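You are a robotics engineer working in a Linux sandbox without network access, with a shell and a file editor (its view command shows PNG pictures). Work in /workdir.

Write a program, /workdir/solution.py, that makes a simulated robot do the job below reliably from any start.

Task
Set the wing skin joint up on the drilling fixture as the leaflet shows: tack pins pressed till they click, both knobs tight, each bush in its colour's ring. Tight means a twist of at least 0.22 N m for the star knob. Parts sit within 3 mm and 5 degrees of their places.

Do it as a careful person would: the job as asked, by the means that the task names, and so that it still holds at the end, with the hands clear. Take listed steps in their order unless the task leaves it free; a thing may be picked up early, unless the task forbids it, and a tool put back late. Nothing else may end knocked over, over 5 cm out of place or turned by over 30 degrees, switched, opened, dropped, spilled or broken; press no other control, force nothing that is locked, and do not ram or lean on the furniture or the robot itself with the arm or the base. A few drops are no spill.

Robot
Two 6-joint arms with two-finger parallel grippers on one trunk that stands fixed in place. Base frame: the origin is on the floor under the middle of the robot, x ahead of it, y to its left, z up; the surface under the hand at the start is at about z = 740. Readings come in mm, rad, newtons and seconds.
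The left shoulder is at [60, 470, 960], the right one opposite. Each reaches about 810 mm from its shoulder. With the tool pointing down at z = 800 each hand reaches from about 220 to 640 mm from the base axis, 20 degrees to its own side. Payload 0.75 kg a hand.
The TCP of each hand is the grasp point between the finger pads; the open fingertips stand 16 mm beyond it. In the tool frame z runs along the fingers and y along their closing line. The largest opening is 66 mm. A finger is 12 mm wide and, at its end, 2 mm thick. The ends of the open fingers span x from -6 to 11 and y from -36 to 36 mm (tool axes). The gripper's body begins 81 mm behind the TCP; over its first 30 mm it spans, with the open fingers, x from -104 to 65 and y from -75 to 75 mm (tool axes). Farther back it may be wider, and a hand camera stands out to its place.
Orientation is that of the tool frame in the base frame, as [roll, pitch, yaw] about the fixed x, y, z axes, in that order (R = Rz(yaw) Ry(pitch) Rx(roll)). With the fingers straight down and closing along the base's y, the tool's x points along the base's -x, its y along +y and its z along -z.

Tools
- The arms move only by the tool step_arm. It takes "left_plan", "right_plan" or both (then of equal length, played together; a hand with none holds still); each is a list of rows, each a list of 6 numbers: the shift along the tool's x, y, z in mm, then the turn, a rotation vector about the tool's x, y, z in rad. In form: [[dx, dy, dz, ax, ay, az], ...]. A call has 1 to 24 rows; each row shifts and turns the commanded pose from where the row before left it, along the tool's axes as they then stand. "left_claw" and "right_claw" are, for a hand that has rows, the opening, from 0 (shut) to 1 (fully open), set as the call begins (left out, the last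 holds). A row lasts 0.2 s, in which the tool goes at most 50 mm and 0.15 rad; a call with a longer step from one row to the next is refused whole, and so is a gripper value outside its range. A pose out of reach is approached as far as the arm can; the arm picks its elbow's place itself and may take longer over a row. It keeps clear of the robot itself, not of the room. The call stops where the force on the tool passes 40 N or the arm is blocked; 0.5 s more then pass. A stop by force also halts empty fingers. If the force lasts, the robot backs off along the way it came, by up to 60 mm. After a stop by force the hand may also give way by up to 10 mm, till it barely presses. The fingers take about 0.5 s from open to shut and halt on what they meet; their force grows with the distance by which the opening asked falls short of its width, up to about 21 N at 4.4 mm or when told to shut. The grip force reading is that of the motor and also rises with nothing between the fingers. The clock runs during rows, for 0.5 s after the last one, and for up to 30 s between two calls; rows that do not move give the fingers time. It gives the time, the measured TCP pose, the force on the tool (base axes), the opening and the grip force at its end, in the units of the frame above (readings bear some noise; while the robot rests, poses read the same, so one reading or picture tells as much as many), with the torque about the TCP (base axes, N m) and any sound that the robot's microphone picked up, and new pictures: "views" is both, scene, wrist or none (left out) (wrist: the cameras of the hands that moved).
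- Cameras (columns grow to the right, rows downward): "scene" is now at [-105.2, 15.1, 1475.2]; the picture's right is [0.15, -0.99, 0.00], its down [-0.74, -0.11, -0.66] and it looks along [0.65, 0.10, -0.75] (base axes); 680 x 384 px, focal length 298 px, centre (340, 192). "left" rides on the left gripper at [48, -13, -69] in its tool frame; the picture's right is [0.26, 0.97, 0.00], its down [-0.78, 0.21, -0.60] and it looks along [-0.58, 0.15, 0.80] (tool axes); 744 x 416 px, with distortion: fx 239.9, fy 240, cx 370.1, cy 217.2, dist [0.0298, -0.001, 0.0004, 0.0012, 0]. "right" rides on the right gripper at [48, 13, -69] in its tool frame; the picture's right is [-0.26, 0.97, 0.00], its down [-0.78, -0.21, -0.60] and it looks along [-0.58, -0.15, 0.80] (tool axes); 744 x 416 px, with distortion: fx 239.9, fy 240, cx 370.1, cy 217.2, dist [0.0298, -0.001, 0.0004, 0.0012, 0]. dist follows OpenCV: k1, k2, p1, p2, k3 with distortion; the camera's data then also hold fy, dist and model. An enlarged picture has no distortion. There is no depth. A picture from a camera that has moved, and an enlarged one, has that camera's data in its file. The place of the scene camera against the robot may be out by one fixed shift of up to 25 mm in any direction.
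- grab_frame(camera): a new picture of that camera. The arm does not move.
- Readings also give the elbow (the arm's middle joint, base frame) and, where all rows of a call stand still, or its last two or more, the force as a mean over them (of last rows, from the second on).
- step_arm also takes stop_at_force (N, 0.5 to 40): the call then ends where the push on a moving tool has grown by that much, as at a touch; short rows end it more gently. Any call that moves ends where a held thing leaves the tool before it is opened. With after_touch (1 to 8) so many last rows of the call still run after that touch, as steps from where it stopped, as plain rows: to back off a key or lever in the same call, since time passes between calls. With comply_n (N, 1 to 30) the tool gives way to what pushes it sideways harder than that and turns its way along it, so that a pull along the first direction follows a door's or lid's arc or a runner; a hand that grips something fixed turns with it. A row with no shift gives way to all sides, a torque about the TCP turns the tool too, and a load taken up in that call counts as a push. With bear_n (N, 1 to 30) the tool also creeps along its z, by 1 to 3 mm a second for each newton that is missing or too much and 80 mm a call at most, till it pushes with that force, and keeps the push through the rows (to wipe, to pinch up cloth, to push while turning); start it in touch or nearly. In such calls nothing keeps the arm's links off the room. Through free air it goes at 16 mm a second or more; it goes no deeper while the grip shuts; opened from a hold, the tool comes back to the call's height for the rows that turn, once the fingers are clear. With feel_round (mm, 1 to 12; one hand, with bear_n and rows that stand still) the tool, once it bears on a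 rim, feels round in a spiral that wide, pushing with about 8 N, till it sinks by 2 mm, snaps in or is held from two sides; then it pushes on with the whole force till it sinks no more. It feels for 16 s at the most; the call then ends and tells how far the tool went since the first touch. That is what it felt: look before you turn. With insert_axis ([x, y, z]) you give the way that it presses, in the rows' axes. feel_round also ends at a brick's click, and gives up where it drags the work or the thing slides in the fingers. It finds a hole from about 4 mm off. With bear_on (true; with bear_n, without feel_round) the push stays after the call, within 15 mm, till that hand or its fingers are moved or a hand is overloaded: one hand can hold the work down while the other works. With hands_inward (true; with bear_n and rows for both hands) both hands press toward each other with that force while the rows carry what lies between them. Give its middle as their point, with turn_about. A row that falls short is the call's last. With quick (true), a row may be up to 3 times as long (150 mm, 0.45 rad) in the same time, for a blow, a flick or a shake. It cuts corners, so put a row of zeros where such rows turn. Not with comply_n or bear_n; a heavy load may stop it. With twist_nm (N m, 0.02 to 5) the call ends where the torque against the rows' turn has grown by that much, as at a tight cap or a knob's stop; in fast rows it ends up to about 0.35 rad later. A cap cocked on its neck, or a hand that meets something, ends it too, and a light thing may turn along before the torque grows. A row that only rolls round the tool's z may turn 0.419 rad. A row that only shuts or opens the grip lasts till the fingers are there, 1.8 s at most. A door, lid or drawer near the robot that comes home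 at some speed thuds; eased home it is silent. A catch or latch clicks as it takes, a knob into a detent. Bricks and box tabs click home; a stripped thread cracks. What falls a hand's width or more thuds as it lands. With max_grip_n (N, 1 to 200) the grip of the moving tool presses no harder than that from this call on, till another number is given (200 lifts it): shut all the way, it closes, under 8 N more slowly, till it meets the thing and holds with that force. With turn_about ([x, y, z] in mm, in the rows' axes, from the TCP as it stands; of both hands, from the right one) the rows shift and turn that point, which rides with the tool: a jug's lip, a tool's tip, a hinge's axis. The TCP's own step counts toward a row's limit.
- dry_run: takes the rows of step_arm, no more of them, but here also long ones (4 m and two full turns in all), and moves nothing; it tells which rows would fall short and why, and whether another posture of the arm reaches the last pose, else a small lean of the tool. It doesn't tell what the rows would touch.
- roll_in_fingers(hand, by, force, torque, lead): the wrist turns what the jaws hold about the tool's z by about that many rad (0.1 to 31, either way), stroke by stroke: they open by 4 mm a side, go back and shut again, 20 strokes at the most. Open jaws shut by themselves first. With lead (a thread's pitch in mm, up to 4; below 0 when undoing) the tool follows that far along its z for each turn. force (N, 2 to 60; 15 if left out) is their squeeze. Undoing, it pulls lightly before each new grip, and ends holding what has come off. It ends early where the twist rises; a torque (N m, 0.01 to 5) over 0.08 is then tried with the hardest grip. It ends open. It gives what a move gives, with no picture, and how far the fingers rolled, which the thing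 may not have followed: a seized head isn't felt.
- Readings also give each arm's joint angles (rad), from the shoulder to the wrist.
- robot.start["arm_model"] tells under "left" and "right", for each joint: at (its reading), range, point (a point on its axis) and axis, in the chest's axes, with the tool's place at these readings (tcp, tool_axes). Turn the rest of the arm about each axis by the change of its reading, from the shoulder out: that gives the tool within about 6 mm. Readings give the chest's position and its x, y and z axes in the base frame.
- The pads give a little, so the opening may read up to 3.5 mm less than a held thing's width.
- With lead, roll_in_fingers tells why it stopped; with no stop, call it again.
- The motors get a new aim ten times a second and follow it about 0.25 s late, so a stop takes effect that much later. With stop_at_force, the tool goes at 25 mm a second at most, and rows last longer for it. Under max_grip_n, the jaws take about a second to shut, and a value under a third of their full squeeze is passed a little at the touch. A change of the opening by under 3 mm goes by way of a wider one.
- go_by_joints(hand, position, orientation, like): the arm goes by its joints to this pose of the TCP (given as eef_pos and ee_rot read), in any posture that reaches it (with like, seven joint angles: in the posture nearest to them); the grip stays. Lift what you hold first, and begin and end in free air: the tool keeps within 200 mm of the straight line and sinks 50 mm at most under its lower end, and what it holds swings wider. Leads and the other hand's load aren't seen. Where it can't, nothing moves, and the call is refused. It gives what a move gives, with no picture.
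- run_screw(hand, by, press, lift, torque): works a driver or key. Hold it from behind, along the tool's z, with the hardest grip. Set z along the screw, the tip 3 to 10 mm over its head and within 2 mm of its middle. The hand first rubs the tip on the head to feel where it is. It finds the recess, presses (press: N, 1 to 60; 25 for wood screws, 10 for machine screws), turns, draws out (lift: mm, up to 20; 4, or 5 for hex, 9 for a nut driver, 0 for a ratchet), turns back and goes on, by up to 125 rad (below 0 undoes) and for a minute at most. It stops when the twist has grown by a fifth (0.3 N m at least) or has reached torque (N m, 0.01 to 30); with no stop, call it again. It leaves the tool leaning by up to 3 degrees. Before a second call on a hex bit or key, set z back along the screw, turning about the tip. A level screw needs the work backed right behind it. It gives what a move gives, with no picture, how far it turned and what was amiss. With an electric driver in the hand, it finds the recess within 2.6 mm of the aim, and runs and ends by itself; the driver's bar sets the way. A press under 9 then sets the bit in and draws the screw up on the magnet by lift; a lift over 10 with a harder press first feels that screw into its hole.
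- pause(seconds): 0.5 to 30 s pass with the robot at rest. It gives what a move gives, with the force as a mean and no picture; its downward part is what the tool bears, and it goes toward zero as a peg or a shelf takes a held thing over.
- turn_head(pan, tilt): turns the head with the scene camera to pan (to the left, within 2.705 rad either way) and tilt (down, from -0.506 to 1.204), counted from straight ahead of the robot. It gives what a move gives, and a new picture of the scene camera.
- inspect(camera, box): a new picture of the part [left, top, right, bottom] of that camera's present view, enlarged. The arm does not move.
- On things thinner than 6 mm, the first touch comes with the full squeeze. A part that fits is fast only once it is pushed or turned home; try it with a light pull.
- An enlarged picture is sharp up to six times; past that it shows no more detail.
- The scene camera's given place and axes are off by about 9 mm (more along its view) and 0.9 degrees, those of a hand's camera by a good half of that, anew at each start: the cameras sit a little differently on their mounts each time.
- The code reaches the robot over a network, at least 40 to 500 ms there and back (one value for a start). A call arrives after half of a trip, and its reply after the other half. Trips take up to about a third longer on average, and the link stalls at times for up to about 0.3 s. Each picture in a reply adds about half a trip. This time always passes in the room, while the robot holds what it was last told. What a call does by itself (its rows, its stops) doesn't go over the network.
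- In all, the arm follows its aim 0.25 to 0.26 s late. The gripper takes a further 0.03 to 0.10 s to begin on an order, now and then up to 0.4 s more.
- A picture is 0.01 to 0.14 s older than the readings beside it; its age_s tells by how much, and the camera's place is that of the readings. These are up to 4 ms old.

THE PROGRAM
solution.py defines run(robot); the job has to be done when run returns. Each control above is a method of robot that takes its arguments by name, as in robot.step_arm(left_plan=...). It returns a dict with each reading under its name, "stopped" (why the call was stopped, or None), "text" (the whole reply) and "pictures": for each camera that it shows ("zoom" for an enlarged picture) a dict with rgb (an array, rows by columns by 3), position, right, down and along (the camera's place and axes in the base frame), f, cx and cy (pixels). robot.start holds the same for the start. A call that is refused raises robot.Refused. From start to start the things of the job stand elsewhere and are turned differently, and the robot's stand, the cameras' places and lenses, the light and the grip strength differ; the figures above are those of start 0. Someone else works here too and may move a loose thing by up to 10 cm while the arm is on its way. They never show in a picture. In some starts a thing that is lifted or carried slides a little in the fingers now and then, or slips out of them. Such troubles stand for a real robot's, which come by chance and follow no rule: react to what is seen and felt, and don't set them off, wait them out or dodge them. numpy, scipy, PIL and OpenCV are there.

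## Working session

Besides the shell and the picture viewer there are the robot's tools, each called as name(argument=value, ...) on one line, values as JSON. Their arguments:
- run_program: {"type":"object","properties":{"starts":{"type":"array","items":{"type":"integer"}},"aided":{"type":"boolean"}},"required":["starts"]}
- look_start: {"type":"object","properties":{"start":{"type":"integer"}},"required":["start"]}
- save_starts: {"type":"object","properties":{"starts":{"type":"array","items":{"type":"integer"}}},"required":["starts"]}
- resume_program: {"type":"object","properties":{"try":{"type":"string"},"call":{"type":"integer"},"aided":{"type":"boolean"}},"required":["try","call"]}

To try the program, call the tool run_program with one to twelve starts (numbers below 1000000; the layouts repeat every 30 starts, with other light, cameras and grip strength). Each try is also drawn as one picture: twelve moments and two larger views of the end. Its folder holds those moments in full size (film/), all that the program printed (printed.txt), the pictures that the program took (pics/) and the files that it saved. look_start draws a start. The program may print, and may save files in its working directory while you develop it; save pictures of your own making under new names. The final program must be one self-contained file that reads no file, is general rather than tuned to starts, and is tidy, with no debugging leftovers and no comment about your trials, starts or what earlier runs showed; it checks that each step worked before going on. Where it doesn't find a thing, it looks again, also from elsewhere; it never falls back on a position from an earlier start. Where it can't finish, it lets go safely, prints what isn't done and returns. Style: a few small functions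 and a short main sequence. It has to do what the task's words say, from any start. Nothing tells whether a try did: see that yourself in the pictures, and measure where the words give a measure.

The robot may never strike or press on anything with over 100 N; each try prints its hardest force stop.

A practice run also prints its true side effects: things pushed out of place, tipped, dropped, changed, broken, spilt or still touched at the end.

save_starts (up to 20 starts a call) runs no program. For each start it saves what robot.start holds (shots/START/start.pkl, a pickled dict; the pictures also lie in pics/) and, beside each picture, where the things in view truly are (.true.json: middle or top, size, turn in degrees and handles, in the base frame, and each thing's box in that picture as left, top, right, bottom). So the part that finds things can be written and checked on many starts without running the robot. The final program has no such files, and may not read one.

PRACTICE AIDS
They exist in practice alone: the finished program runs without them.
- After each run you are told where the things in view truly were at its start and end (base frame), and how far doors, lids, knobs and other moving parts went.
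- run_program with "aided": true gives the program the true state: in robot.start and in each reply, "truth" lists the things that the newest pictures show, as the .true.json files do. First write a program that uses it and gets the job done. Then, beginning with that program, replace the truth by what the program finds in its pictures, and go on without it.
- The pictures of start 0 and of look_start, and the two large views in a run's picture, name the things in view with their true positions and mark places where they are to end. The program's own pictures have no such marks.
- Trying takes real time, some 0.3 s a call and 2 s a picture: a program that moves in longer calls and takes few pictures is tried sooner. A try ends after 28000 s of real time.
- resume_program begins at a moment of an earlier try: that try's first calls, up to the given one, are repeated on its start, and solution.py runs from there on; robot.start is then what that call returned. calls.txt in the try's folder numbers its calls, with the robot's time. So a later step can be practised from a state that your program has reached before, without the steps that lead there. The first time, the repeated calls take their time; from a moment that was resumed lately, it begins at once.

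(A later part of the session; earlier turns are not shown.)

```bash
cd /workdir && ls && wc -l src/* && cat build.py && cat src/a_base.py src/b_solid.py src/b_parts.py
```

```text
build.py
dev.json
dev.py
mont.py
old
pics
runs
shots
solution.py
src
start0
tmp
   71 src/a_base.py
   58 src/b_parts.py
  135 src/b_solid.py
  248 src/c_fit.py
   42 src/d_kin.py
   22 src/e0.py
   31 src/e1.py
   33 src/e2.py
   26 src/e3.py
  206 src/e_arm.py
  159 src/f_survey.py
  172 src/g_cell.py
  126 src/h_plan.py
  261 src/i_skills.py
  152 src/j_main.py
   18 src/log.py
   66 src/z_dev.py
 1826 total
import sys,json,re
parts='a_base b_solid b_parts c_fit d_kin f_survey e_arm g_cell h_plan i_skills j_main'.split()
src='\n\n\n'.join(open(f'/workdir/src/{p}.py').read().strip('\n') for p in parts)+'\n'
if sys.argv[1:]==['final']:
    src=''.join(l for l in src.splitlines(True) if not l.rstrip().endswith('#dev'))
else:
    src+=open('/workdir/src/z_dev.py').read()
    json.dump(dict((a.split('=')[0],int(a.split('=')[1]) if a.split('=')[1].isdigit() else a.split('=')[1]) for a in sys.argv[1:]),open('/workdir/dev.json','w'))
open('/workdir/solution.py','w').write(src)
"""Sets the wing skin joint up on the drilling fixture.

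Every part has a solid model whose edges are fitted to the pictures. The fits tell where the
parts lie, how they sit in the fingers and where the hands truly are. Units: mm, rad, N.
"""
import contextlib
import functools
import itertools

import cv2
import numpy as np
from scipy.ndimage import gaussian_filter1d, maximum_filter1d
from scipy.spatial import ConvexHull
from scipy.spatial.transform import Rotation

cv2.setNumThreads(1)
norm, inv = np.linalg.norm, np.linalg.inv
UP = np.array([0., 0., 1.])
TABLE = 740.


class Trouble(Exception):
    """A step did not work."""


# ---------------------------------------------------------------- poses

def turn(vector):
    return cv2.Rodrigues(np.array(vector, float))[0]


def turn_of(matrix):
    return Rotation.from_matrix(matrix).as_rotvec()


def pose(place=(0, 0, 0), axes=np.eye(3)):
    out = np.eye(4)
    out[:3, :3], out[:3, 3] = axes, place
    return out


def flat(x, y, z, yaw=0.):
    return pose((x, y, z), turn(UP * yaw))


def apply(frame, points):
    return np.asarray(points) @ frame[:3, :3].T + frame[:3, 3]


def shifted(frame, by):
    return pose(frame[:3, 3] + by, frame[:3, :3])


def nudged(frame, twist):
    """The frame shifted and turned about its own origin, along the base's axes."""
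    return pose(frame[:3, 3] + twist[:3], turn(twist[3:]) @ frame[:3, :3])


def gap(start, end):
    """The twist that nudges one frame onto another."""
    return np.r_[end[:3, 3] - start[:3, 3], turn_of(end[:3, :3] @ start[:3, :3].T)]


def yaw_of(frame):
    return np.arctan2(frame[1, 0], frame[0, 0])


def unit(vectors):
    return vectors / (norm(vectors, axis=-1, keepdims=True) + 1e-12)


# ---------------------------------------------------------------- solid models

COLOURS = dict(wood=(215, 170, 125), plate=(76, 83, 96), steel=(144, 141, 137), alu=(168, 166, 168),
               green=(144, 167, 86), red=(157, 46, 33), brown=(145, 94, 66), blue=(71, 100, 192),
               yellow=(250, 212, 59), white=(255, 253, 250), brass=(165, 120, 36), copper=(165, 75, 28),
               black=(55, 55, 57), grey=(100, 102, 106), hole=(50, 35, 28), paper=(215, 212, 198))


class Hull:
    """A convex solid."""

    def __init__(self, points, colour, edges=True):
        self.points = np.array(points, float)
        self.colour, self.has_edges = colour, edges
        hull = ConvexHull(self.points)
        self.planes = np.unique(hull.equations.round(6), axis=0)
        self.middle = self.points.mean(0)
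        self.reach = norm(self.points - self.middle, axis=1).max()
        self.lines = [self.points[list(set(hull.simplices[i]) & set(hull.simplices[j]))]
                      for i in range(len(hull.simplices)) for j in hull.neighbors[i]
                      if i < j and hull.equations[i, :3] @ hull.equations[j, :3] < .9]

    def edges(self, eye, step):
        return [along_line(a, b, step) for a, b in self.lines]

    def hit(self, eye, rays):
        """Distance along each ray to the surface, and the normal's upward part there."""
        slope = rays @ self.planes[:, :3].T + 1e-12
        far = -(self.planes[:, :3] @ eye + self.planes[:, 3]) / slope
        entry = np.where(slope < 0, far, -np.inf)
        near = entry.max(1)
        inside = (near <= np.where(slope > 0, far, np.inf).min(1)) & (near > 0)
        return np.where(inside, near, np.inf), self.planes[entry.argmax(1), :3]


class Rod:
    """An upright cylinder; with no height it is a painted ring or a hole's mouth."""

    def __init__(self, x, y, radius, low, high, colour, edges='tsb'):
        self.xy, self.radius, self.low, self.high = np.array([x, y], float), radius, low, high
        self.colour, self.has_edges, self.lines = colour, edges, []
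        self.middle = np.r_[x, y, (low + high) / 2]
        self.reach = np.hypot(radius, (high - low) / 2)
        self.points = np.array([(x + radius * np.cos(a), y + radius * np.sin(a), z)
                                for a in np.arange(16) * np.pi / 8 for z in (low, high)])

    def edges(self, eye, step):
        angle = np.linspace(0, 2 * np.pi, int(np.clip(8 * self.radius / step, 10, 60)), endpoint=False)
        out = np.c_[np.cos(angle), np.sin(angle), 0 * angle]
        found = [(np.r_[self.xy, z] + self.radius * out, np.cross(UP, out))
                 for z, key in ((self.high, 't'), (self.low, 'b')) if key in self.has_edges]
        dx, dy = eye[:2] - self.xy
        if 's' in self.has_edges and np.hypot(dx, dy) > 1.2 * self.radius:
            for side in (-1, 1):
                a = np.arctan2(dy, dx) + side * np.arccos(self.radius / np.hypot(dx, dy))
                xy = self.xy + self.radius * np.array([np.cos(a), np.sin(a)])
                found.append(along_line(np.r_[xy, self.low], np.r_[xy, self.high], step * .7))
        return found

    def hit(self, eye, rays):
        off = eye[:2] - self.xy
        a, b = (rays[:, :2] ** 2).sum(1) + 1e-12, rays[:, :2] @ off
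        square = b * b - a * (off @ off - self.radius ** 2)
        root = np.sqrt(np.abs(square))
        caps = np.sort((np.array([self.low, self.high]) - eye[2]) / (rays[:, 2:] + 1e-12), axis=1)
        wall = (-b - root) / a
        near = np.maximum(wall, caps[:, 0])
        inside = (square > 0) & (near <= np.minimum((root - b) / a, caps[:, 1])) & (near > 0)
        radial = np.c_[(off + rays[:, :2] * wall[:, None]) / self.radius, 0 * a]
        return np.where(inside, near, np.inf), np.where((wall > caps[:, 0])[:, None], radial, -np.sign(rays[:, 2:]) * UP)


def along_line(a, b, step):
    count = int(norm(b - a) / step + .4)
    share = (np.arange(count)[:, None] + .5) / max(count, 1)
    return a + share * (b - a), np.tile(unit(b - a), (count, 1))


def box(x, y, length, width, low, high, colour, edges=True):
    corners = itertools.product((x - length / 2, x + length / 2), (y - width / 2, y + width / 2), (low, high))
    return Hull(list(corners), colour, edges)


def disc(x, y, radius, z, colour='hole', layer=2):
    return Rod(x, y, radius, z - .05, z + .02 * layer, colour, 't')


class Body:
    """A rigid thing made of solids. Its frame is given in its parent's, if it has one."""

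    def __init__(self, kind, frame=np.eye(4), parent=None):
        self.kind, self.local, self.parent = kind, frame, parent

    @property
    def solids(self):
        return MODELS.get(self.kind, [])

    @property
    def frame(self):
        return self.parent.frame @ self.local if self.parent else self.local

    @frame.setter
    def frame(self, value):
        self.local = inv(self.parent.frame) @ value if self.parent else value

    @property
    def place(self):
        return self.frame[:3, 3]

    @property
    def middle(self):
        return apply(self.frame, outline_of(self.kind, 12).mean(0))

    @property
    def upright(self):
        return self.frame[2, 2] > .85

    def attach(self, parent):
        frame, self.parent = self.frame, parent
        self.frame = frame

    def rides_on(self, other):
        return self is other or bool(self.parent and self.parent.rides_on(other))

    def outline(self, step=12):
        return apply(self.frame, outline_of(self.kind, step))


@functools.lru_cache(None)
def outline_of(kind, step):
    """Points all along the edges of a model."""
    return np.concatenate([solid.points for solid in MODELS[kind]]
                          + [along_line(a, b, step)[0] for solid in MODELS[kind] for a, b in solid.lines])


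SIDES = (-1, 1)
CORNERS = list(itertools.product(SIDES, SIDES))
RINGS = [(-50, 16, 'yellow'), (50, -16, 'yellow'), (50, 16, 'blue'), (-50, -16, 'blue'),
         (0, 16, 'white'), (0, -16, 'white')]
LONG = dict(board=85, skin=100, stringer=155, jig=155)
BUSHES = ('blue', 'yellow', 'white')
BLOCK_HOLES = list(itertools.product((-92, -46, 0, 46, 92), (-25, 25)))


def fixture_model():
    solids = [Hull([(x * (185 - a), y * (85 - b), z) for x, y in CORNERS for a, b in ((0, 10), (10, 0), (3, 3))
                    for z in (0, 11.8)], 'plate')]
    for x in SIDES:
        solids += [box(100 * x, 0, 30, 160, 11.8, 28, 'steel'), box(155 * x, 0, 40, 58, 11.8, 31.7, 'steel'),
                   Rod(155 * x, 0, 3.9, 31.7, 88, 'steel', 's')]
    for x, y in CORNERS:
        solids += [disc(100 * x, 21 * y, 3.2, 28), Rod(100 * x, 58 * y, 3, 28, 37.5, 'steel', 's'),
                   box(72.5 * x, 30 * y, 25, 8, 11.8, 22, 'steel'), Rod(166 * x, 66 * y, 5.3, 12, 16, 'steel', '')]
    return solids


def knob_model():
    lobe = [(0, 0)] + [(side * a, r) for a, r in ((.07, 19.8), (.26, 17.2), (np.pi / 6, 14.6)) for side in SIDES]
    return [Hull([(r * np.cos(a + k * np.pi / 3), r * np.sin(a + k * np.pi / 3), z) for a, r in lobe for z in (11.4, 26)],
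                 'black') for k in range(6)] + [Rod(0, 0, 10.8, 0, 11.4, 'steel', 'sb'), disc(0, 0, 4.5, 26), disc(0, 0, 3.4, 0)]


def finger_model(side):
    tip = itertools.product((-2.2, 7.9), (0, 1.37 * side), (16,))
    middle = itertools.product((-18.45, 16.85), (4.4 * side, 22.2 * side), (-30,))
    root = [(x, y * side, z) for x, z in ((-18, -29), (18.5, -29), (26, -41), (-24, -55), (28, -50), (-22, -85), (19, -85))
            for y in (2.5, 27)]
    return [Hull([*tip, *middle], 'black'), Hull(root, 'black', False)]


MODELS = {
    'fixture': fixture_model(),
    'board': [box(0, 0, 168.6, 49.3, 0, 15.2, 'brown')],
    'skin': [box(0, 0, 250, 74.8, 0, 3.6, 'alu'), box(0, 12, 160, 3.9, 3.6, 23.5, 'alu')]
            + [disc(100 * x, y, 3.4, 3.6) for x in SIDES for y in (20, -17)],
    'stringer': [box(0, 0, 344, 58.2, 0, 3.7, 'green'), box(0, 0, 250, 3.8, 3.7, 23.4, 'green')]
                + [disc(100 * x, 21 * y, 3.4, 3.7) for x, y in CORNERS] + [disc(155 * x, 0, 4.4, 3.7) for x in SIDES],
    'jig': [box(0, 0, 150, 58, 0, 12, 'red'), box(0, 0, 344, 22, 0, 12, 'red')] + [disc(155 * x, 0, 4.4, 12) for x in SIDES]
           + [disc(x, y, 12.4, 12, colour, 1) for x, y, colour in RINGS] + [disc(x, y, 6.8, 12) for x, y, _ in RINGS],
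    'block': [box(0, 0, 228, 92, 0, 32, 'grey')] + [disc(x, y, 7.1, 32) for x, y in BLOCK_HOLES],
    'pin': [Rod(0, 0, 6.35, 17.7, 51, 'copper'), Rod(0, 0, 3.1, 51, 59.5, 'steel', 'st'), Rod(0, 0, 2.8, 1, 18, 'steel', 'sb')],
    'spacer': [Rod(0, 0, 11, 0, 24, 'brass'), disc(0, 0, 4.4, 24), disc(0, 0, 4.4, 0)],
    'knob': knob_model(),
    'leaflet': [Hull([(x, y + z * .52, z) for x in (-213, 213) for y in (0, 4) for z in (low, low + 52)], 'paper')
                for low in range(0, 260, 52)],
    'palm': [box(0, 0, 50, 150, -115, -81, 'black', False), box(50, 0, 30, 56, -111, -62, 'black', False),
             box(-62, 0, 84, 50, -150, -81, 'black', False), box(0, 0, 64, 64, -230, -110, 'black', False)],
    'link': [box(0, 0, 76, 76, -30, 330, 'black', False)],
    **{('finger', side): finger_model(side) for side in SIDES},
    **{colour: [Rod(0, 0, 10, 29, 42, colour), Rod(0, 0, 6, 0, 29, 'steel', 's'), disc(0, 0, 3.3, 42)] for colour in BUSHES},
}
```

```bash
cd /workdir && cat src/c_fit.py src/d_kin.py src/f_survey.py
```

```text
# ---------------------------------------------------------------- fitting models to pictures

def tone(rgb):
    """Colour coordinates in which brightness counts less than hue."""
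    level = np.log(np.maximum(np.asarray(rgb, np.float32), 0) + 25)
    return level - .6 * level.mean(-1, keepdims=True)


class View:
    """A picture, taken by the camera that a body stands for."""

    def __init__(self, picture, camera):
        self.camera, self.f = camera, picture['f']
        self.centre = np.array([picture['cx'], picture['cy']]) - .5
        self.rgb = picture['rgb']
        self.smooth = cv2.GaussianBlur(self.rgb.astype(np.float32), (0, 0), .8)
        self.size = np.array(self.rgb.shape[1::-1])
        some = self.smooth[::8, ::8].reshape(-1, 3)
        wood = some[(norm(unit(some) - unit(np.array(COLOURS['wood'])), axis=1) < .06) & (some[:, 0] > 90)]
        self.gain = COLOURS['wood'] / np.median(wood, axis=0) if len(wood) > 150 else np.full(3, 1.15)

    def masks(self):
        """For each of the COLOURS, the pixels that it explains about as well as any other, in light or shade."""
        seen = tone(self.smooth * self.gain)
        off = {name: np.minimum(*(norm(seen - tone(np.multiply(rgb, shade)), axis=2) for shade in (1, .62)))
               for name, rgb in COLOURS.items()}
        least = np.min(list(off.values()), axis=0)
        masks = {name: distance < np.minimum(least + .07, .4) for name, distance in off.items()}
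        return {**masks, 'print': ~masks['wood']}

    def project(self, points):
        seen = apply(inv(self.camera.frame), points)
        return self.f * seen[..., :2] / np.maximum(seen[..., 2:], 1e-3) + self.centre

    def rays(self, pixels):
        pixels = np.atleast_2d(pixels)
        return unit(np.c_[(pixels - self.centre) / self.f, np.ones(len(pixels))] @ self.camera.frame[:3, :3].T)

    def on_level(self, pixels, z):
        rays = self.rays(pixels)
        return self.camera.place + rays * (z - self.camera.place[2]) / rays[:, 2:]

    def shows(self, pixels, margin=3):
        return ((pixels > margin) & (pixels < self.size - 1 - margin)).all(-1)

    def colours(self, pixels):
        grid = np.asarray(pixels, np.float32).reshape(len(pixels), -1, 2)
        found = cv2.remap(self.smooth, grid[..., 0], grid[..., 1], cv2.INTER_CUBIC, borderMode=cv2.BORDER_REPLICATE)
        return found.reshape(pixels.shape[:-1] + (3,))

    def flow(self, points, motion):
        """Pixel motion of points, for each of their motions (points x motions x 3)."""
        axes = self.camera.frame[:3, :3]
        seen, motion = ((points - self.camera.place) @ axes)[:, None], motion @ axes
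        return self.f / seen[..., 2:] * (motion[..., :2] - seen[..., :2] / seen[..., 2:] * motion[..., 2:])


def cast(eye, rays, bodies):
    """Depth, expected colour and body index of what each ray meets first."""
    depth = np.where(rays[:, 2] < -.05, (TABLE - 6 - eye[2]) / np.minimum(rays[:, 2], -.05), 1e4)
    colour, owner = np.tile(np.array(COLOURS['wood'], float), (len(rays), 1)), np.full(len(rays), -1)
    for index, body in enumerate(bodies):
        frame = body.frame
        start, ways = apply(inv(frame), eye), rays @ frame[:3, :3]
        for solid in body.solids:
            to = solid.middle - start
            near = np.flatnonzero(to @ to - np.maximum(ways @ to, 0) ** 2 <= solid.reach ** 2)
            if len(near):
                far, normal = solid.hit(start, ways[near])
                first = far < depth[near]
                shade = .6 + .4 * (normal[first] @ frame[2, :3])
                near = near[first]
                depth[near], owner[near] = far[first], index
                colour[near] = shade[:, None] * COLOURS[solid.colour]
    return depth, colour, owner


class Edges:
    """Points on the visible edges of some bodies in a view, with the colour step expected across each."""

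    def __init__(self, view, bodies, scene, spacing=7):
        self.view, eye, parts = view, view.camera.place, [(np.zeros((0, 3)), np.zeros((0, 3)), np.zeros(0, int))]
        for index, body in enumerate(bodies):
            frame = body.frame
            start = apply(inv(frame), eye)
            for solid in body.solids:
                if solid.has_edges:
                    step = max(spacing * norm(solid.middle - start) / view.f, .5)
                    parts += [(apply(frame, p), t @ frame[:3, :3].T, np.full(len(p), index))
                              for p, t in solid.edges(start, step)]
        points, tangents, owner = map(np.concatenate, zip(*parts))
        keep = view.shows(view.project(points), 5) & ((points - eye) @ view.camera.frame[:3, 2] > 15)
        points, tangents, owner = points[keep], tangents[keep], owner[keep]
        pixels = view.project(points)
        way = view.flow(points, tangents[:, None])[:, 0]
        normal = unit(way) @ np.array([[0., 1], [-1, 0]])
        depth, colour, _ = cast(eye, view.rays(np.r_[pixels, pixels + 1.5 * normal, pixels - 1.5 * normal]), scene)
        colour = colour.reshape(3, -1, 3)
        step, far = colour[1] - colour[2], norm(points - eye, axis=1)
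        keep = (depth[:len(far)] > far - .6) & (norm(step, axis=1) > 14) & (norm(way, axis=1) > .15 * view.f / far)
        self.points, self.pixels, self.normal, self.step = points[keep], pixels[keep], normal[keep], unit(step[keep])
        self.owner = np.array(bodies + [None])[owner[keep]]

    def strength(self, reach):
        """How well the picture shows the expected step, at each whole offset along the normals."""
        if not len(self.pixels):
            return np.zeros((0, 2 * reach + 1))
        line = self.pixels[:, None] + np.arange(-reach - 1, reach + 2)[:, None] * self.normal[:, None]
        side = 2 * self.normal[:, None, ::-1] * (1, -1)
        left, right = self.view.colours(line + side), self.view.colours(line - side)
        mean = (left + right + self.view.colours(line)) / 3
        slope = (mean[:, 2:] - mean[:, :-2]) / 2
        size = norm(slope, axis=2)
        fitting = np.maximum((slope * self.step[:, None]).sum(2), .35 * size)
        crossing = norm(left - right, axis=2)[:, 1:-1] / 4
        return fitting * size ** 2 / (size ** 2 + 3 * crossing ** 2 + 1e-6) * self.view.shows(line[:, 1:-1], 1)


def peaks(strength):
    """Edge quality from 0 to 1 at the strength's local maxima, and their offsets between pixels."""
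    before, after = np.roll(strength, 1, 1), np.roll(strength, -1, 1)
    top = (strength >= before) & (strength > after) & (strength > 2)
    top[:, [0, -1]] = False
    fine = np.clip((after - before) / (2 * (2 * strength - before - after) + 1e-6), -.5, .5)
    return top * strength ** 2 / (strength ** 2 + 36), fine + np.arange(strength.shape[1]) - strength.shape[1] // 2


def search(quality, slopes, start, weight, random):
    """The parameters that put most points on edges: a cross-entropy search within the prior."""
    reach, rows = quality.shape[1] // 2, np.arange(len(quality))
    mean, spread = np.zeros(len(start)), np.eye(len(start)) * 1.1
    for _ in range(14):
        trials = mean + random.standard_normal((300, len(start))) @ spread.T
        trials[0], trials[1] = mean, 0
        moves = trials @ slopes.T
        blur = np.clip(.3 * np.sqrt(moves.var(0).mean()), 1, 8)
        field = gaussian_filter1d(maximum_filter1d(quality, 2 * int(blur) + 1, axis=1), blur * .7, axis=1, mode='constant')
        score = field[rows, np.clip(np.rint(moves).astype(int) + reach, 0, 2 * reach)] @ weight
        order = np.argsort(.5 * ((trials + start) ** 2).sum(1) - score)
        best = trials[order[:30]]
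        spread = np.linalg.cholesky(.75 * np.atleast_2d(np.cov((best - mean).T)) + .25 * spread @ spread.T
                                    + 1e-9 * np.eye(len(start)))
        mean = best[:12].mean(0)
    return mean


def loose(shift, tilt, axes=np.eye(3), pivot=(0, 0, 0)):
    """A prior: twists of one standard deviation, as columns. Tilts are in degrees, about a pivot off the origin."""
    sigma = np.r_[np.broadcast_to(shift, 3), np.radians(np.broadcast_to(tilt, 3))]
    twists = np.kron(np.eye(2), axes) * sigma
    twists[:3] += np.cross(pivot, twists[3:].T).T
    return twists[:, sigma > 0]


class Fit:
    """Moves the free bodies, within their priors, till the bodies' edges lie on those of the views."""

    def __init__(self, views, bodies, scene, free, rounds=2, seed=0):
        self.views, self.bodies, self.scene, self.free = views, bodies, scene, free
        self.first = {body: body.local for body in free}
        ends = np.cumsum([0] + [prior.shape[1] for prior in free.values()])
        self.span = {body: slice(a, b) for body, a, b in zip(free, ends, ends[1:])}
        self.x, self.info = np.zeros(ends[-1]), np.eye(ends[-1])
        random = np.random.default_rng(seed)
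        self.move(random.standard_normal(len(self.x)) * .8 * bool(seed))
        for scale in (1, .35, .2)[:rounds]:
            edges, slopes, weight = self.linearise(9)
            if len(slopes) >= 8:
                reach = int(np.clip(3 * scale * np.percentile(norm(slopes, axis=1), 80), 6, 110))
                quality = peaks(np.concatenate([e.strength(reach) for e in edges]))[0]
                self.move(scale * search(quality, slopes * scale, self.x * scale, weight * .5, random))
        for width in (2.2, 1.2):
            self.refine(width)

    def linearise(self, spacing):
        edges = [Edges(view, self.bodies, self.scene, spacing) for view in self.views]
        slopes = []
        for e in edges:
            motion = np.zeros((len(e.points), len(self.x), 3))
            for body, prior in self.free.items():
                share = np.array([owner.rides_on(body) for owner in e.owner], float) - e.view.camera.rides_on(body)
                arm = (e.points - body.place)[:, None]
                motion[:, self.span[body]] = share[:, None, None] * (prior[:3].T + np.cross(prior[3:].T, arm))
            slopes.append((e.view.flow(e.points, motion) * e.normal[:, None]).sum(2))
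        self.owner = np.concatenate([e.owner for e in edges])
        self.source = np.concatenate([np.full(len(e.owner), i) for i, e in enumerate(edges)])
        group = np.array([self.bodies.index(o) for o in self.owner], int) * len(edges) + self.source
        coarse = np.concatenate([.3 * e.view.f / norm(e.points - e.view.camera.place, axis=1) for e in edges])
        weight = np.minimum(1, np.sqrt(120 / np.maximum(np.bincount(group), 1)))[group]
        return edges, np.concatenate(slopes), weight / np.maximum(coarse, 1) ** 2

    def move(self, by):
        self.x = self.x + by
        for body in sorted(self.free, key=lambda b: -sum(b.rides_on(other) for other in self.free)):
            body.frame = nudged(body.frame, self.free[body] @ by[self.span[body]])

    def refine(self, width):
        self.edges, slopes, weight = self.linearise(6)
        quality, offset = peaks(np.concatenate([e.strength(7) for e in self.edges]))
        by, rows = np.zeros(len(self.x)), np.arange(len(slopes))
        for _ in range(8):
            miss = offset - (slopes @ by)[:, None]
            trust = quality * np.exp(-.5 * (miss / width) ** 2)
            pick = trust.argmax(1)
            pull = slopes.T * (trust[rows, pick] * weight)
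            self.info = pull @ slopes + np.eye(len(by))
            by = np.linalg.solve(self.info, pull @ offset[rows, pick] - self.x)
        self.miss = miss[rows, pick]
        self.found = (np.abs(self.miss) < 1.6) & (quality[rows, pick] > .2)
        self.move(by)

    def support(self, body=None, view=None):
        """The share and the number of edge points that the pictures bear out."""
        mine = np.array([body is None or owner is body for owner in self.owner], bool)
        if view is not None:
            mine &= self.source == self.views.index(view)
        return self.found[mine].sum() / max(mine.sum(), 1), int(self.found[mine].sum())

    def spread(self, body):
        """The covariance that is left of the body's twist."""
        part = self.span[body]
        return self.free[body] @ inv(self.info)[part, part] @ self.free[body].T

    def undo(self):
        for body, frame in self.first.items():
            body.local = frame

    def again(self, seed, free=()):
        """The better of this fit and one that begins elsewhere, or has other priors."""
        last = {body: body.local for body in self.free}
        self.undo()
        other = Fit(self.views, self.bodies, self.scene, {**self.free, **dict(free)}, seed=seed)
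        if other.merit() > self.merit():
            return other
        for body, frame in last.items():
            body.local = frame
        return self

    def merit(self):
        return self.support(self.bodies[0])[0] + self.support()[0] - self.x @ self.x / 400


def camera_frame(picture):
    axes = Rotation.from_matrix(np.c_[picture['right'], picture['down'], picture['along']]).as_matrix()
    return pose(picture['position'], axes)


# ---------------------------------------------------------------- kinematics

UPPER, ELBOW_BEND, FOREARM, HAND = 305.85, .1961, 300., 199.75
LOWEST, HIGHEST = np.array([-3., -1.75, .1, -2.9, .12, -2.95]), np.array([3., 1.17, 3., 2.9, 2.1, 2.95])


def about(axis, angle):
    c, s = np.cos(angle), np.sin(angle)
    return np.array([[c, 0, s], [0, 1, 0], [-s, 0, c]] if axis == 'y' else [[c, -s, 0], [s, c, 0], [0, 0, 1]])


def links(shoulder, q):
    """The frames of the six joints, and the tool's."""
    frames, frame = [], pose(shoulder)
    offsets = (0 * UP, 0 * UP, UPPER * about('y', ELBOW_BEND)[:, 2], 0 * UP, FOREARM * UP, 0 * UP)
    for axis, angle, offset in zip('zyyzyz', q, offsets):
        frame = frame @ pose(offset, about(axis, angle))
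        frames.append(frame)
    return frames + [frame @ pose(HAND * UP)]


def jacobian(shoulder, q):
    *frames, tool = links(shoulder, q)
    axes = np.array([frame[:3, column] for frame, column in zip(frames, (2, 1, 1, 2, 1, 2))])
    return np.c_[np.cross(axes, [tool[:3, 3] - frame[:3, 3] for frame in frames]), axes].T


def joints_for(shoulder, tool):
    """The joint angles for a tool frame, elbow up, and the distance from the shoulder to the wrist."""
    x, y, z = wrist = tool[:3, 3] - HAND * tool[:3, 2] - shoulder
    stretch = norm(wrist)
    inner = np.arccos(np.clip((UPPER ** 2 + stretch ** 2 - FOREARM ** 2) / (2 * UPPER * stretch), -1, 1))
    outer = np.arccos(np.clip((stretch ** 2 - UPPER ** 2 - FOREARM ** 2) / (2 * UPPER * FOREARM), -1, 1))
    q = [np.arctan2(y, x), np.arctan2(np.hypot(x, y), z) - inner - ELBOW_BEND, outer + ELBOW_BEND]
    r = (about('z', q[0]) @ about('y', q[1] + q[2])).T @ tool[:3, :3]
    q += [np.arctan2(r[1, 2], r[0, 2]), np.arccos(np.clip(r[2, 2], -1, 1)), np.arctan2(r[2, 1], -r[2, 0])]
    return np.array(q), stretch


def hand_axes(heading, lean):
    """Fingers down, leaning forward along the heading, with the camera on their near side."""
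    return about('z', heading) @ about('y', np.pi - lean)
# ---------------------------------------------------------------- finding things

MAP_CORNER, MAP_SIZE = np.array([100., -820.]), np.array([900, 1640])
TURNS = dict(fixture=2, block=2, board=2, stringer=2, jig=2, skin=1, leaflet=1, knob=6)
TUMBLES = dict(spacer=[np.pi / 2], pin=[np.pi / 2], knob=[np.pi / 2, np.pi], **{colour: [1.48, np.pi] for colour in BUSHES})
WANTED = dict(fixture=1, jig=1, stringer=1, board=1, skin=2, block=1, leaflet=1,
              pin=4, knob=2, spacer=2, blue=2, yellow=2, white=2)


def paint(image, points, value):
    """Fills the outline of some points, given as columns and rows."""
    cv2.fillConvexPoly(image, cv2.convexHull(np.rint(np.clip(points, -3e3, 3e3) * 8).astype(np.int32)), value, shift=3)


class Relief:
    """The heights of some bodies, seen from above."""

    def __init__(self, bodies, middle=(550, 0), reach=900, cell=4.):
        self.corner, self.cell, self.widened = np.array(middle[:2]) - reach, cell, {}
        self.heights = np.full((int(2 * reach / cell),) * 2, TABLE, np.float32)
        solids = [apply(body.frame, solid.points) for body in bodies for solid in body.solids]
        for corners in sorted(solids, key=lambda corners: corners[:, 2].max()):
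            paint(self.heights, (corners[:, :2] - self.corner) / cell, corners[:, 2].max())

    def clearance(self, points, margin):
        """How high the points are, at the least, above all that is within a margin of them."""
        if margin not in self.widened:
            size = 2 * round(margin / self.cell) + 1
            self.widened[margin] = cv2.dilate(self.heights, cv2.getStructuringElement(cv2.MORPH_ELLIPSE, (size, size)))
        at = np.clip(np.rint((points[..., :2] - self.corner) / self.cell), 0, len(self.heights) - 1).astype(int)
        return (points[..., 2] - self.widened[margin][at[..., 1], at[..., 0]]).min(-1)


def evidence(view, body, scene):
    """The share of the body's visible pixels that look more like it than like what is behind it."""
    corners = view.project(apply(body.frame, np.concatenate([solid.points for solid in body.solids])))
    low, high = np.maximum(corners.min(0), 0), np.minimum(corners.max(0), view.size - 1)
    if (high - low < 2).any():
        return 0., 0
    pixels = np.stack(np.meshgrid(*np.linspace(low, high, 30).T), -1).reshape(-1, 2)
    others = [other for other in scene if other is not body]
    _, with_it, owner = cast(view.camera.place, view.rays(pixels), [body] + others)
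    pixels, with_it = pixels[owner == 0], with_it[owner == 0]
    without = cast(view.camera.place, view.rays(pixels), others)[1]
    telling = norm(tone(with_it) - tone(without), axis=1) > .15
    seen = tone(view.gain * view.colours(pixels)) if len(pixels) else with_it
    like, unlike = norm(seen - tone(with_it), axis=1), norm(seen - tone(without), axis=1)
    return ((like < unlike) & (like < .4))[telling].sum() / max(telling.sum(), 1), telling.sum()


def unexplained(view, scene, colour):
    """The pixels of a colour that no known thing accounts for."""
    covered = {name: np.zeros(view.size[::-1], np.uint8) for name in COLOURS}
    for body in scene:
        for solid in body.solids:
            corners = apply(body.frame, solid.points)
            if ((corners - view.camera.place) @ view.camera.frame[:3, 2] > 5).all():
                paint(covered[solid.colour], view.project(corners), 1)
    mask = view.masks[colour] | view.masks['grey'] & (colour == 'black')
    for name, area in covered.items():
        anything = name in (colour, 'paper', 'black') or colour == 'print'
        mask = mask & ~((cv2.dilate(area, np.ones((3, 3))) > 0) & (view.masks[name] | anything))
    return mask.astype(np.float32)


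def colour_map(views, scene, colour, heights, cell):
    """From above: where something unknown of a colour may reach through the given heights."""
    xs, ys = (corner + np.arange(0, size, cell) for corner, size in zip(MAP_CORNER, MAP_SIZE))
    points = np.stack(np.broadcast_arrays(xs[None], ys[:, None], TABLE + np.reshape(heights, (-1, 1, 1))), -1)
    found = np.zeros(points.shape[1:3], np.float32)
    for view in views:
        mask = unexplained(view, scene, colour)
        layers = [cv2.remap(mask, layer[..., 0], layer[..., 1], cv2.INTER_LINEAR)
                  for layer in view.project(points).astype(np.float32)]
        found = np.maximum(found, np.min(layers, axis=0))
    return found


def stencil(shape, frame, cell):
    """A filter that answers to the colour of the shape's first solid, with none of it around."""
    reach = int(max(norm(apply(frame, solid.points)[:, :2], axis=1).max() for solid in shape) / cell) + 5
    inside, whole = np.zeros((2, 2 * reach + 1, 2 * reach + 1), np.float32)
    for solid in sorted(shape, key=lambda solid: apply(frame, solid.points)[:, 2].max()):
        corners = apply(frame, solid.points)[:, :2] / cell + reach
        paint(inside, corners, float(solid.colour == shape[0].colour))
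        paint(whole, corners, 1)
    around = cv2.dilate(whole, np.ones((9, 9))) - cv2.dilate(whole, np.ones((3, 3)))
    return inside / inside.sum() - .6 * around / around.sum()


def guesses(kind, views, scene, region):
    """The frames on the bench where a thing of this kind is most likely to stand."""
    shape = [box(0, 20, 426, 40, -1, 0, 'print')] if kind == 'leaflet' else MODELS[kind]
    main = shape[0]
    cell = 4 if main.reach > 50 else 2
    seen = colour_map(views, scene, main.colour, np.percentile(main.points[:, 2], (0, 100)), cell)
    yaws = np.arange(0, 2 * np.pi / TURNS[kind], .1 if cell > 2 else .26) if kind in TURNS else [0.]
    if kind == 'leaflet':
        yaws = -np.pi / 2 + np.arange(-.5, .5, .03)
    scores = np.array([cv2.filter2D(seen, -1, stencil(shape, flat(0, 0, 0, yaw), cell),
                                    borderType=cv2.BORDER_CONSTANT) for yaw in yaws])
    best, frames = np.ascontiguousarray(scores.max(0)), []
    places = MAP_CORNER + cell * np.stack(np.indices(best.shape)[::-1], -1)
    best[((places < region[0]) | (places > region[1])).any(-1)] = 0
    while len(frames) < (14 if kind in TUMBLES else 3) and best.max() > .15:
        at = np.unravel_index(best.argmax(), best.shape)
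        frames.append(flat(*places[at], TABLE, yaws[scores[:, at[0], at[1]].argmax()]))
        best[norm(places - places[at], axis=-1) < max(14, main.reach / 4)] = 0
    return frames


def patches(kind, views, scene, region):
    """Places in line with the largest unexplained patches of a small part's colour, each with its camera's place."""
    found = []
    for view in views:
        mask = cv2.morphologyEx(unexplained(view, scene, MODELS[kind][0].colour), cv2.MORPH_OPEN, np.ones((3, 3)))
        _, _, stats, pixels = cv2.connectedComponentsWithStats(mask.astype(np.uint8))
        for count, place in zip(stats[1:, -1], view.on_level(pixels, TABLE + 10)[1:]):
            area = count * (norm(place - view.camera.place) / view.f) ** 2
            if 40 < area < 2000 and ((place[:2] > region[0]) & (place[:2] < region[1])).all():
                found.append((area, place, view.camera.place))
    return [patch[1:] for patch in sorted(found, key=lambda patch: -patch[0])[:6]]


def postures(kind, tilt, count=12):
    """Frames of a small part tipped over by a tilt, in all headings, with the middle of its colour at the origin."""
    middle = np.mean([solid.middle for solid in MODELS[kind] if solid.colour == MODELS[kind][0].colour], axis=0)
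    headings = np.arange(count) * 2 * np.pi / count if np.sin(tilt) > .5 else (0, .35, .7) if kind == 'knob' else (0,)
    return [pose(axes=about('z', heading) @ about('y', tilt) @ about('z', np.pi / 6)) @ pose(-middle) for heading in headings]


def grounded(kind, frame, eye, relief):
    """The frames along a line of sight at which a thing rests on what is below it."""
    points = apply(frame, outline_of(kind, 12))
    middle = points.mean(0)
    shifts = np.outer(np.arange(-20, 130), (eye - middle) / (eye - middle)[2])
    room = relief.clearance(middle + (points - middle) * (.7, .7, 1) + shifts[:, None], 0)
    return [shifted(frame, shift) for shift in shifts[(-.5 < room) & (room <= .5)]]


def resting(body, shift, turning):
    """The prior of a thing at rest: it is level if it stands on the bench, and elsewhere it may lean."""
    leans = not body.upright or abs(body.place[2] - TABLE) > 2
    return loose((shift, shift, leans * .8), (2 * leans, 2 * leans, turning * (body.kind in TURNS or not body.upright)),
                 pivot=body.middle - body.place)


def coverage(body, views, scene):
    """How well, from 0 to 1, the colours in the views speak for a body."""
    share, count = np.transpose([evidence(view, body, scene) for view in views])
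    return share @ count / (count.sum() + 10)


def likeness(body, views, scene, prior):
    """Fits a body to the views; tells from 0 to 1 how well they show it there."""
    views = [view for view in views if view.shows(view.project(body.place), -60)]
    if not views:
        return 0.
    return Fit(views, [body], scene + [body] * (body not in scene), {body: prior}).support()[0] * coverage(body, views, scene)
```

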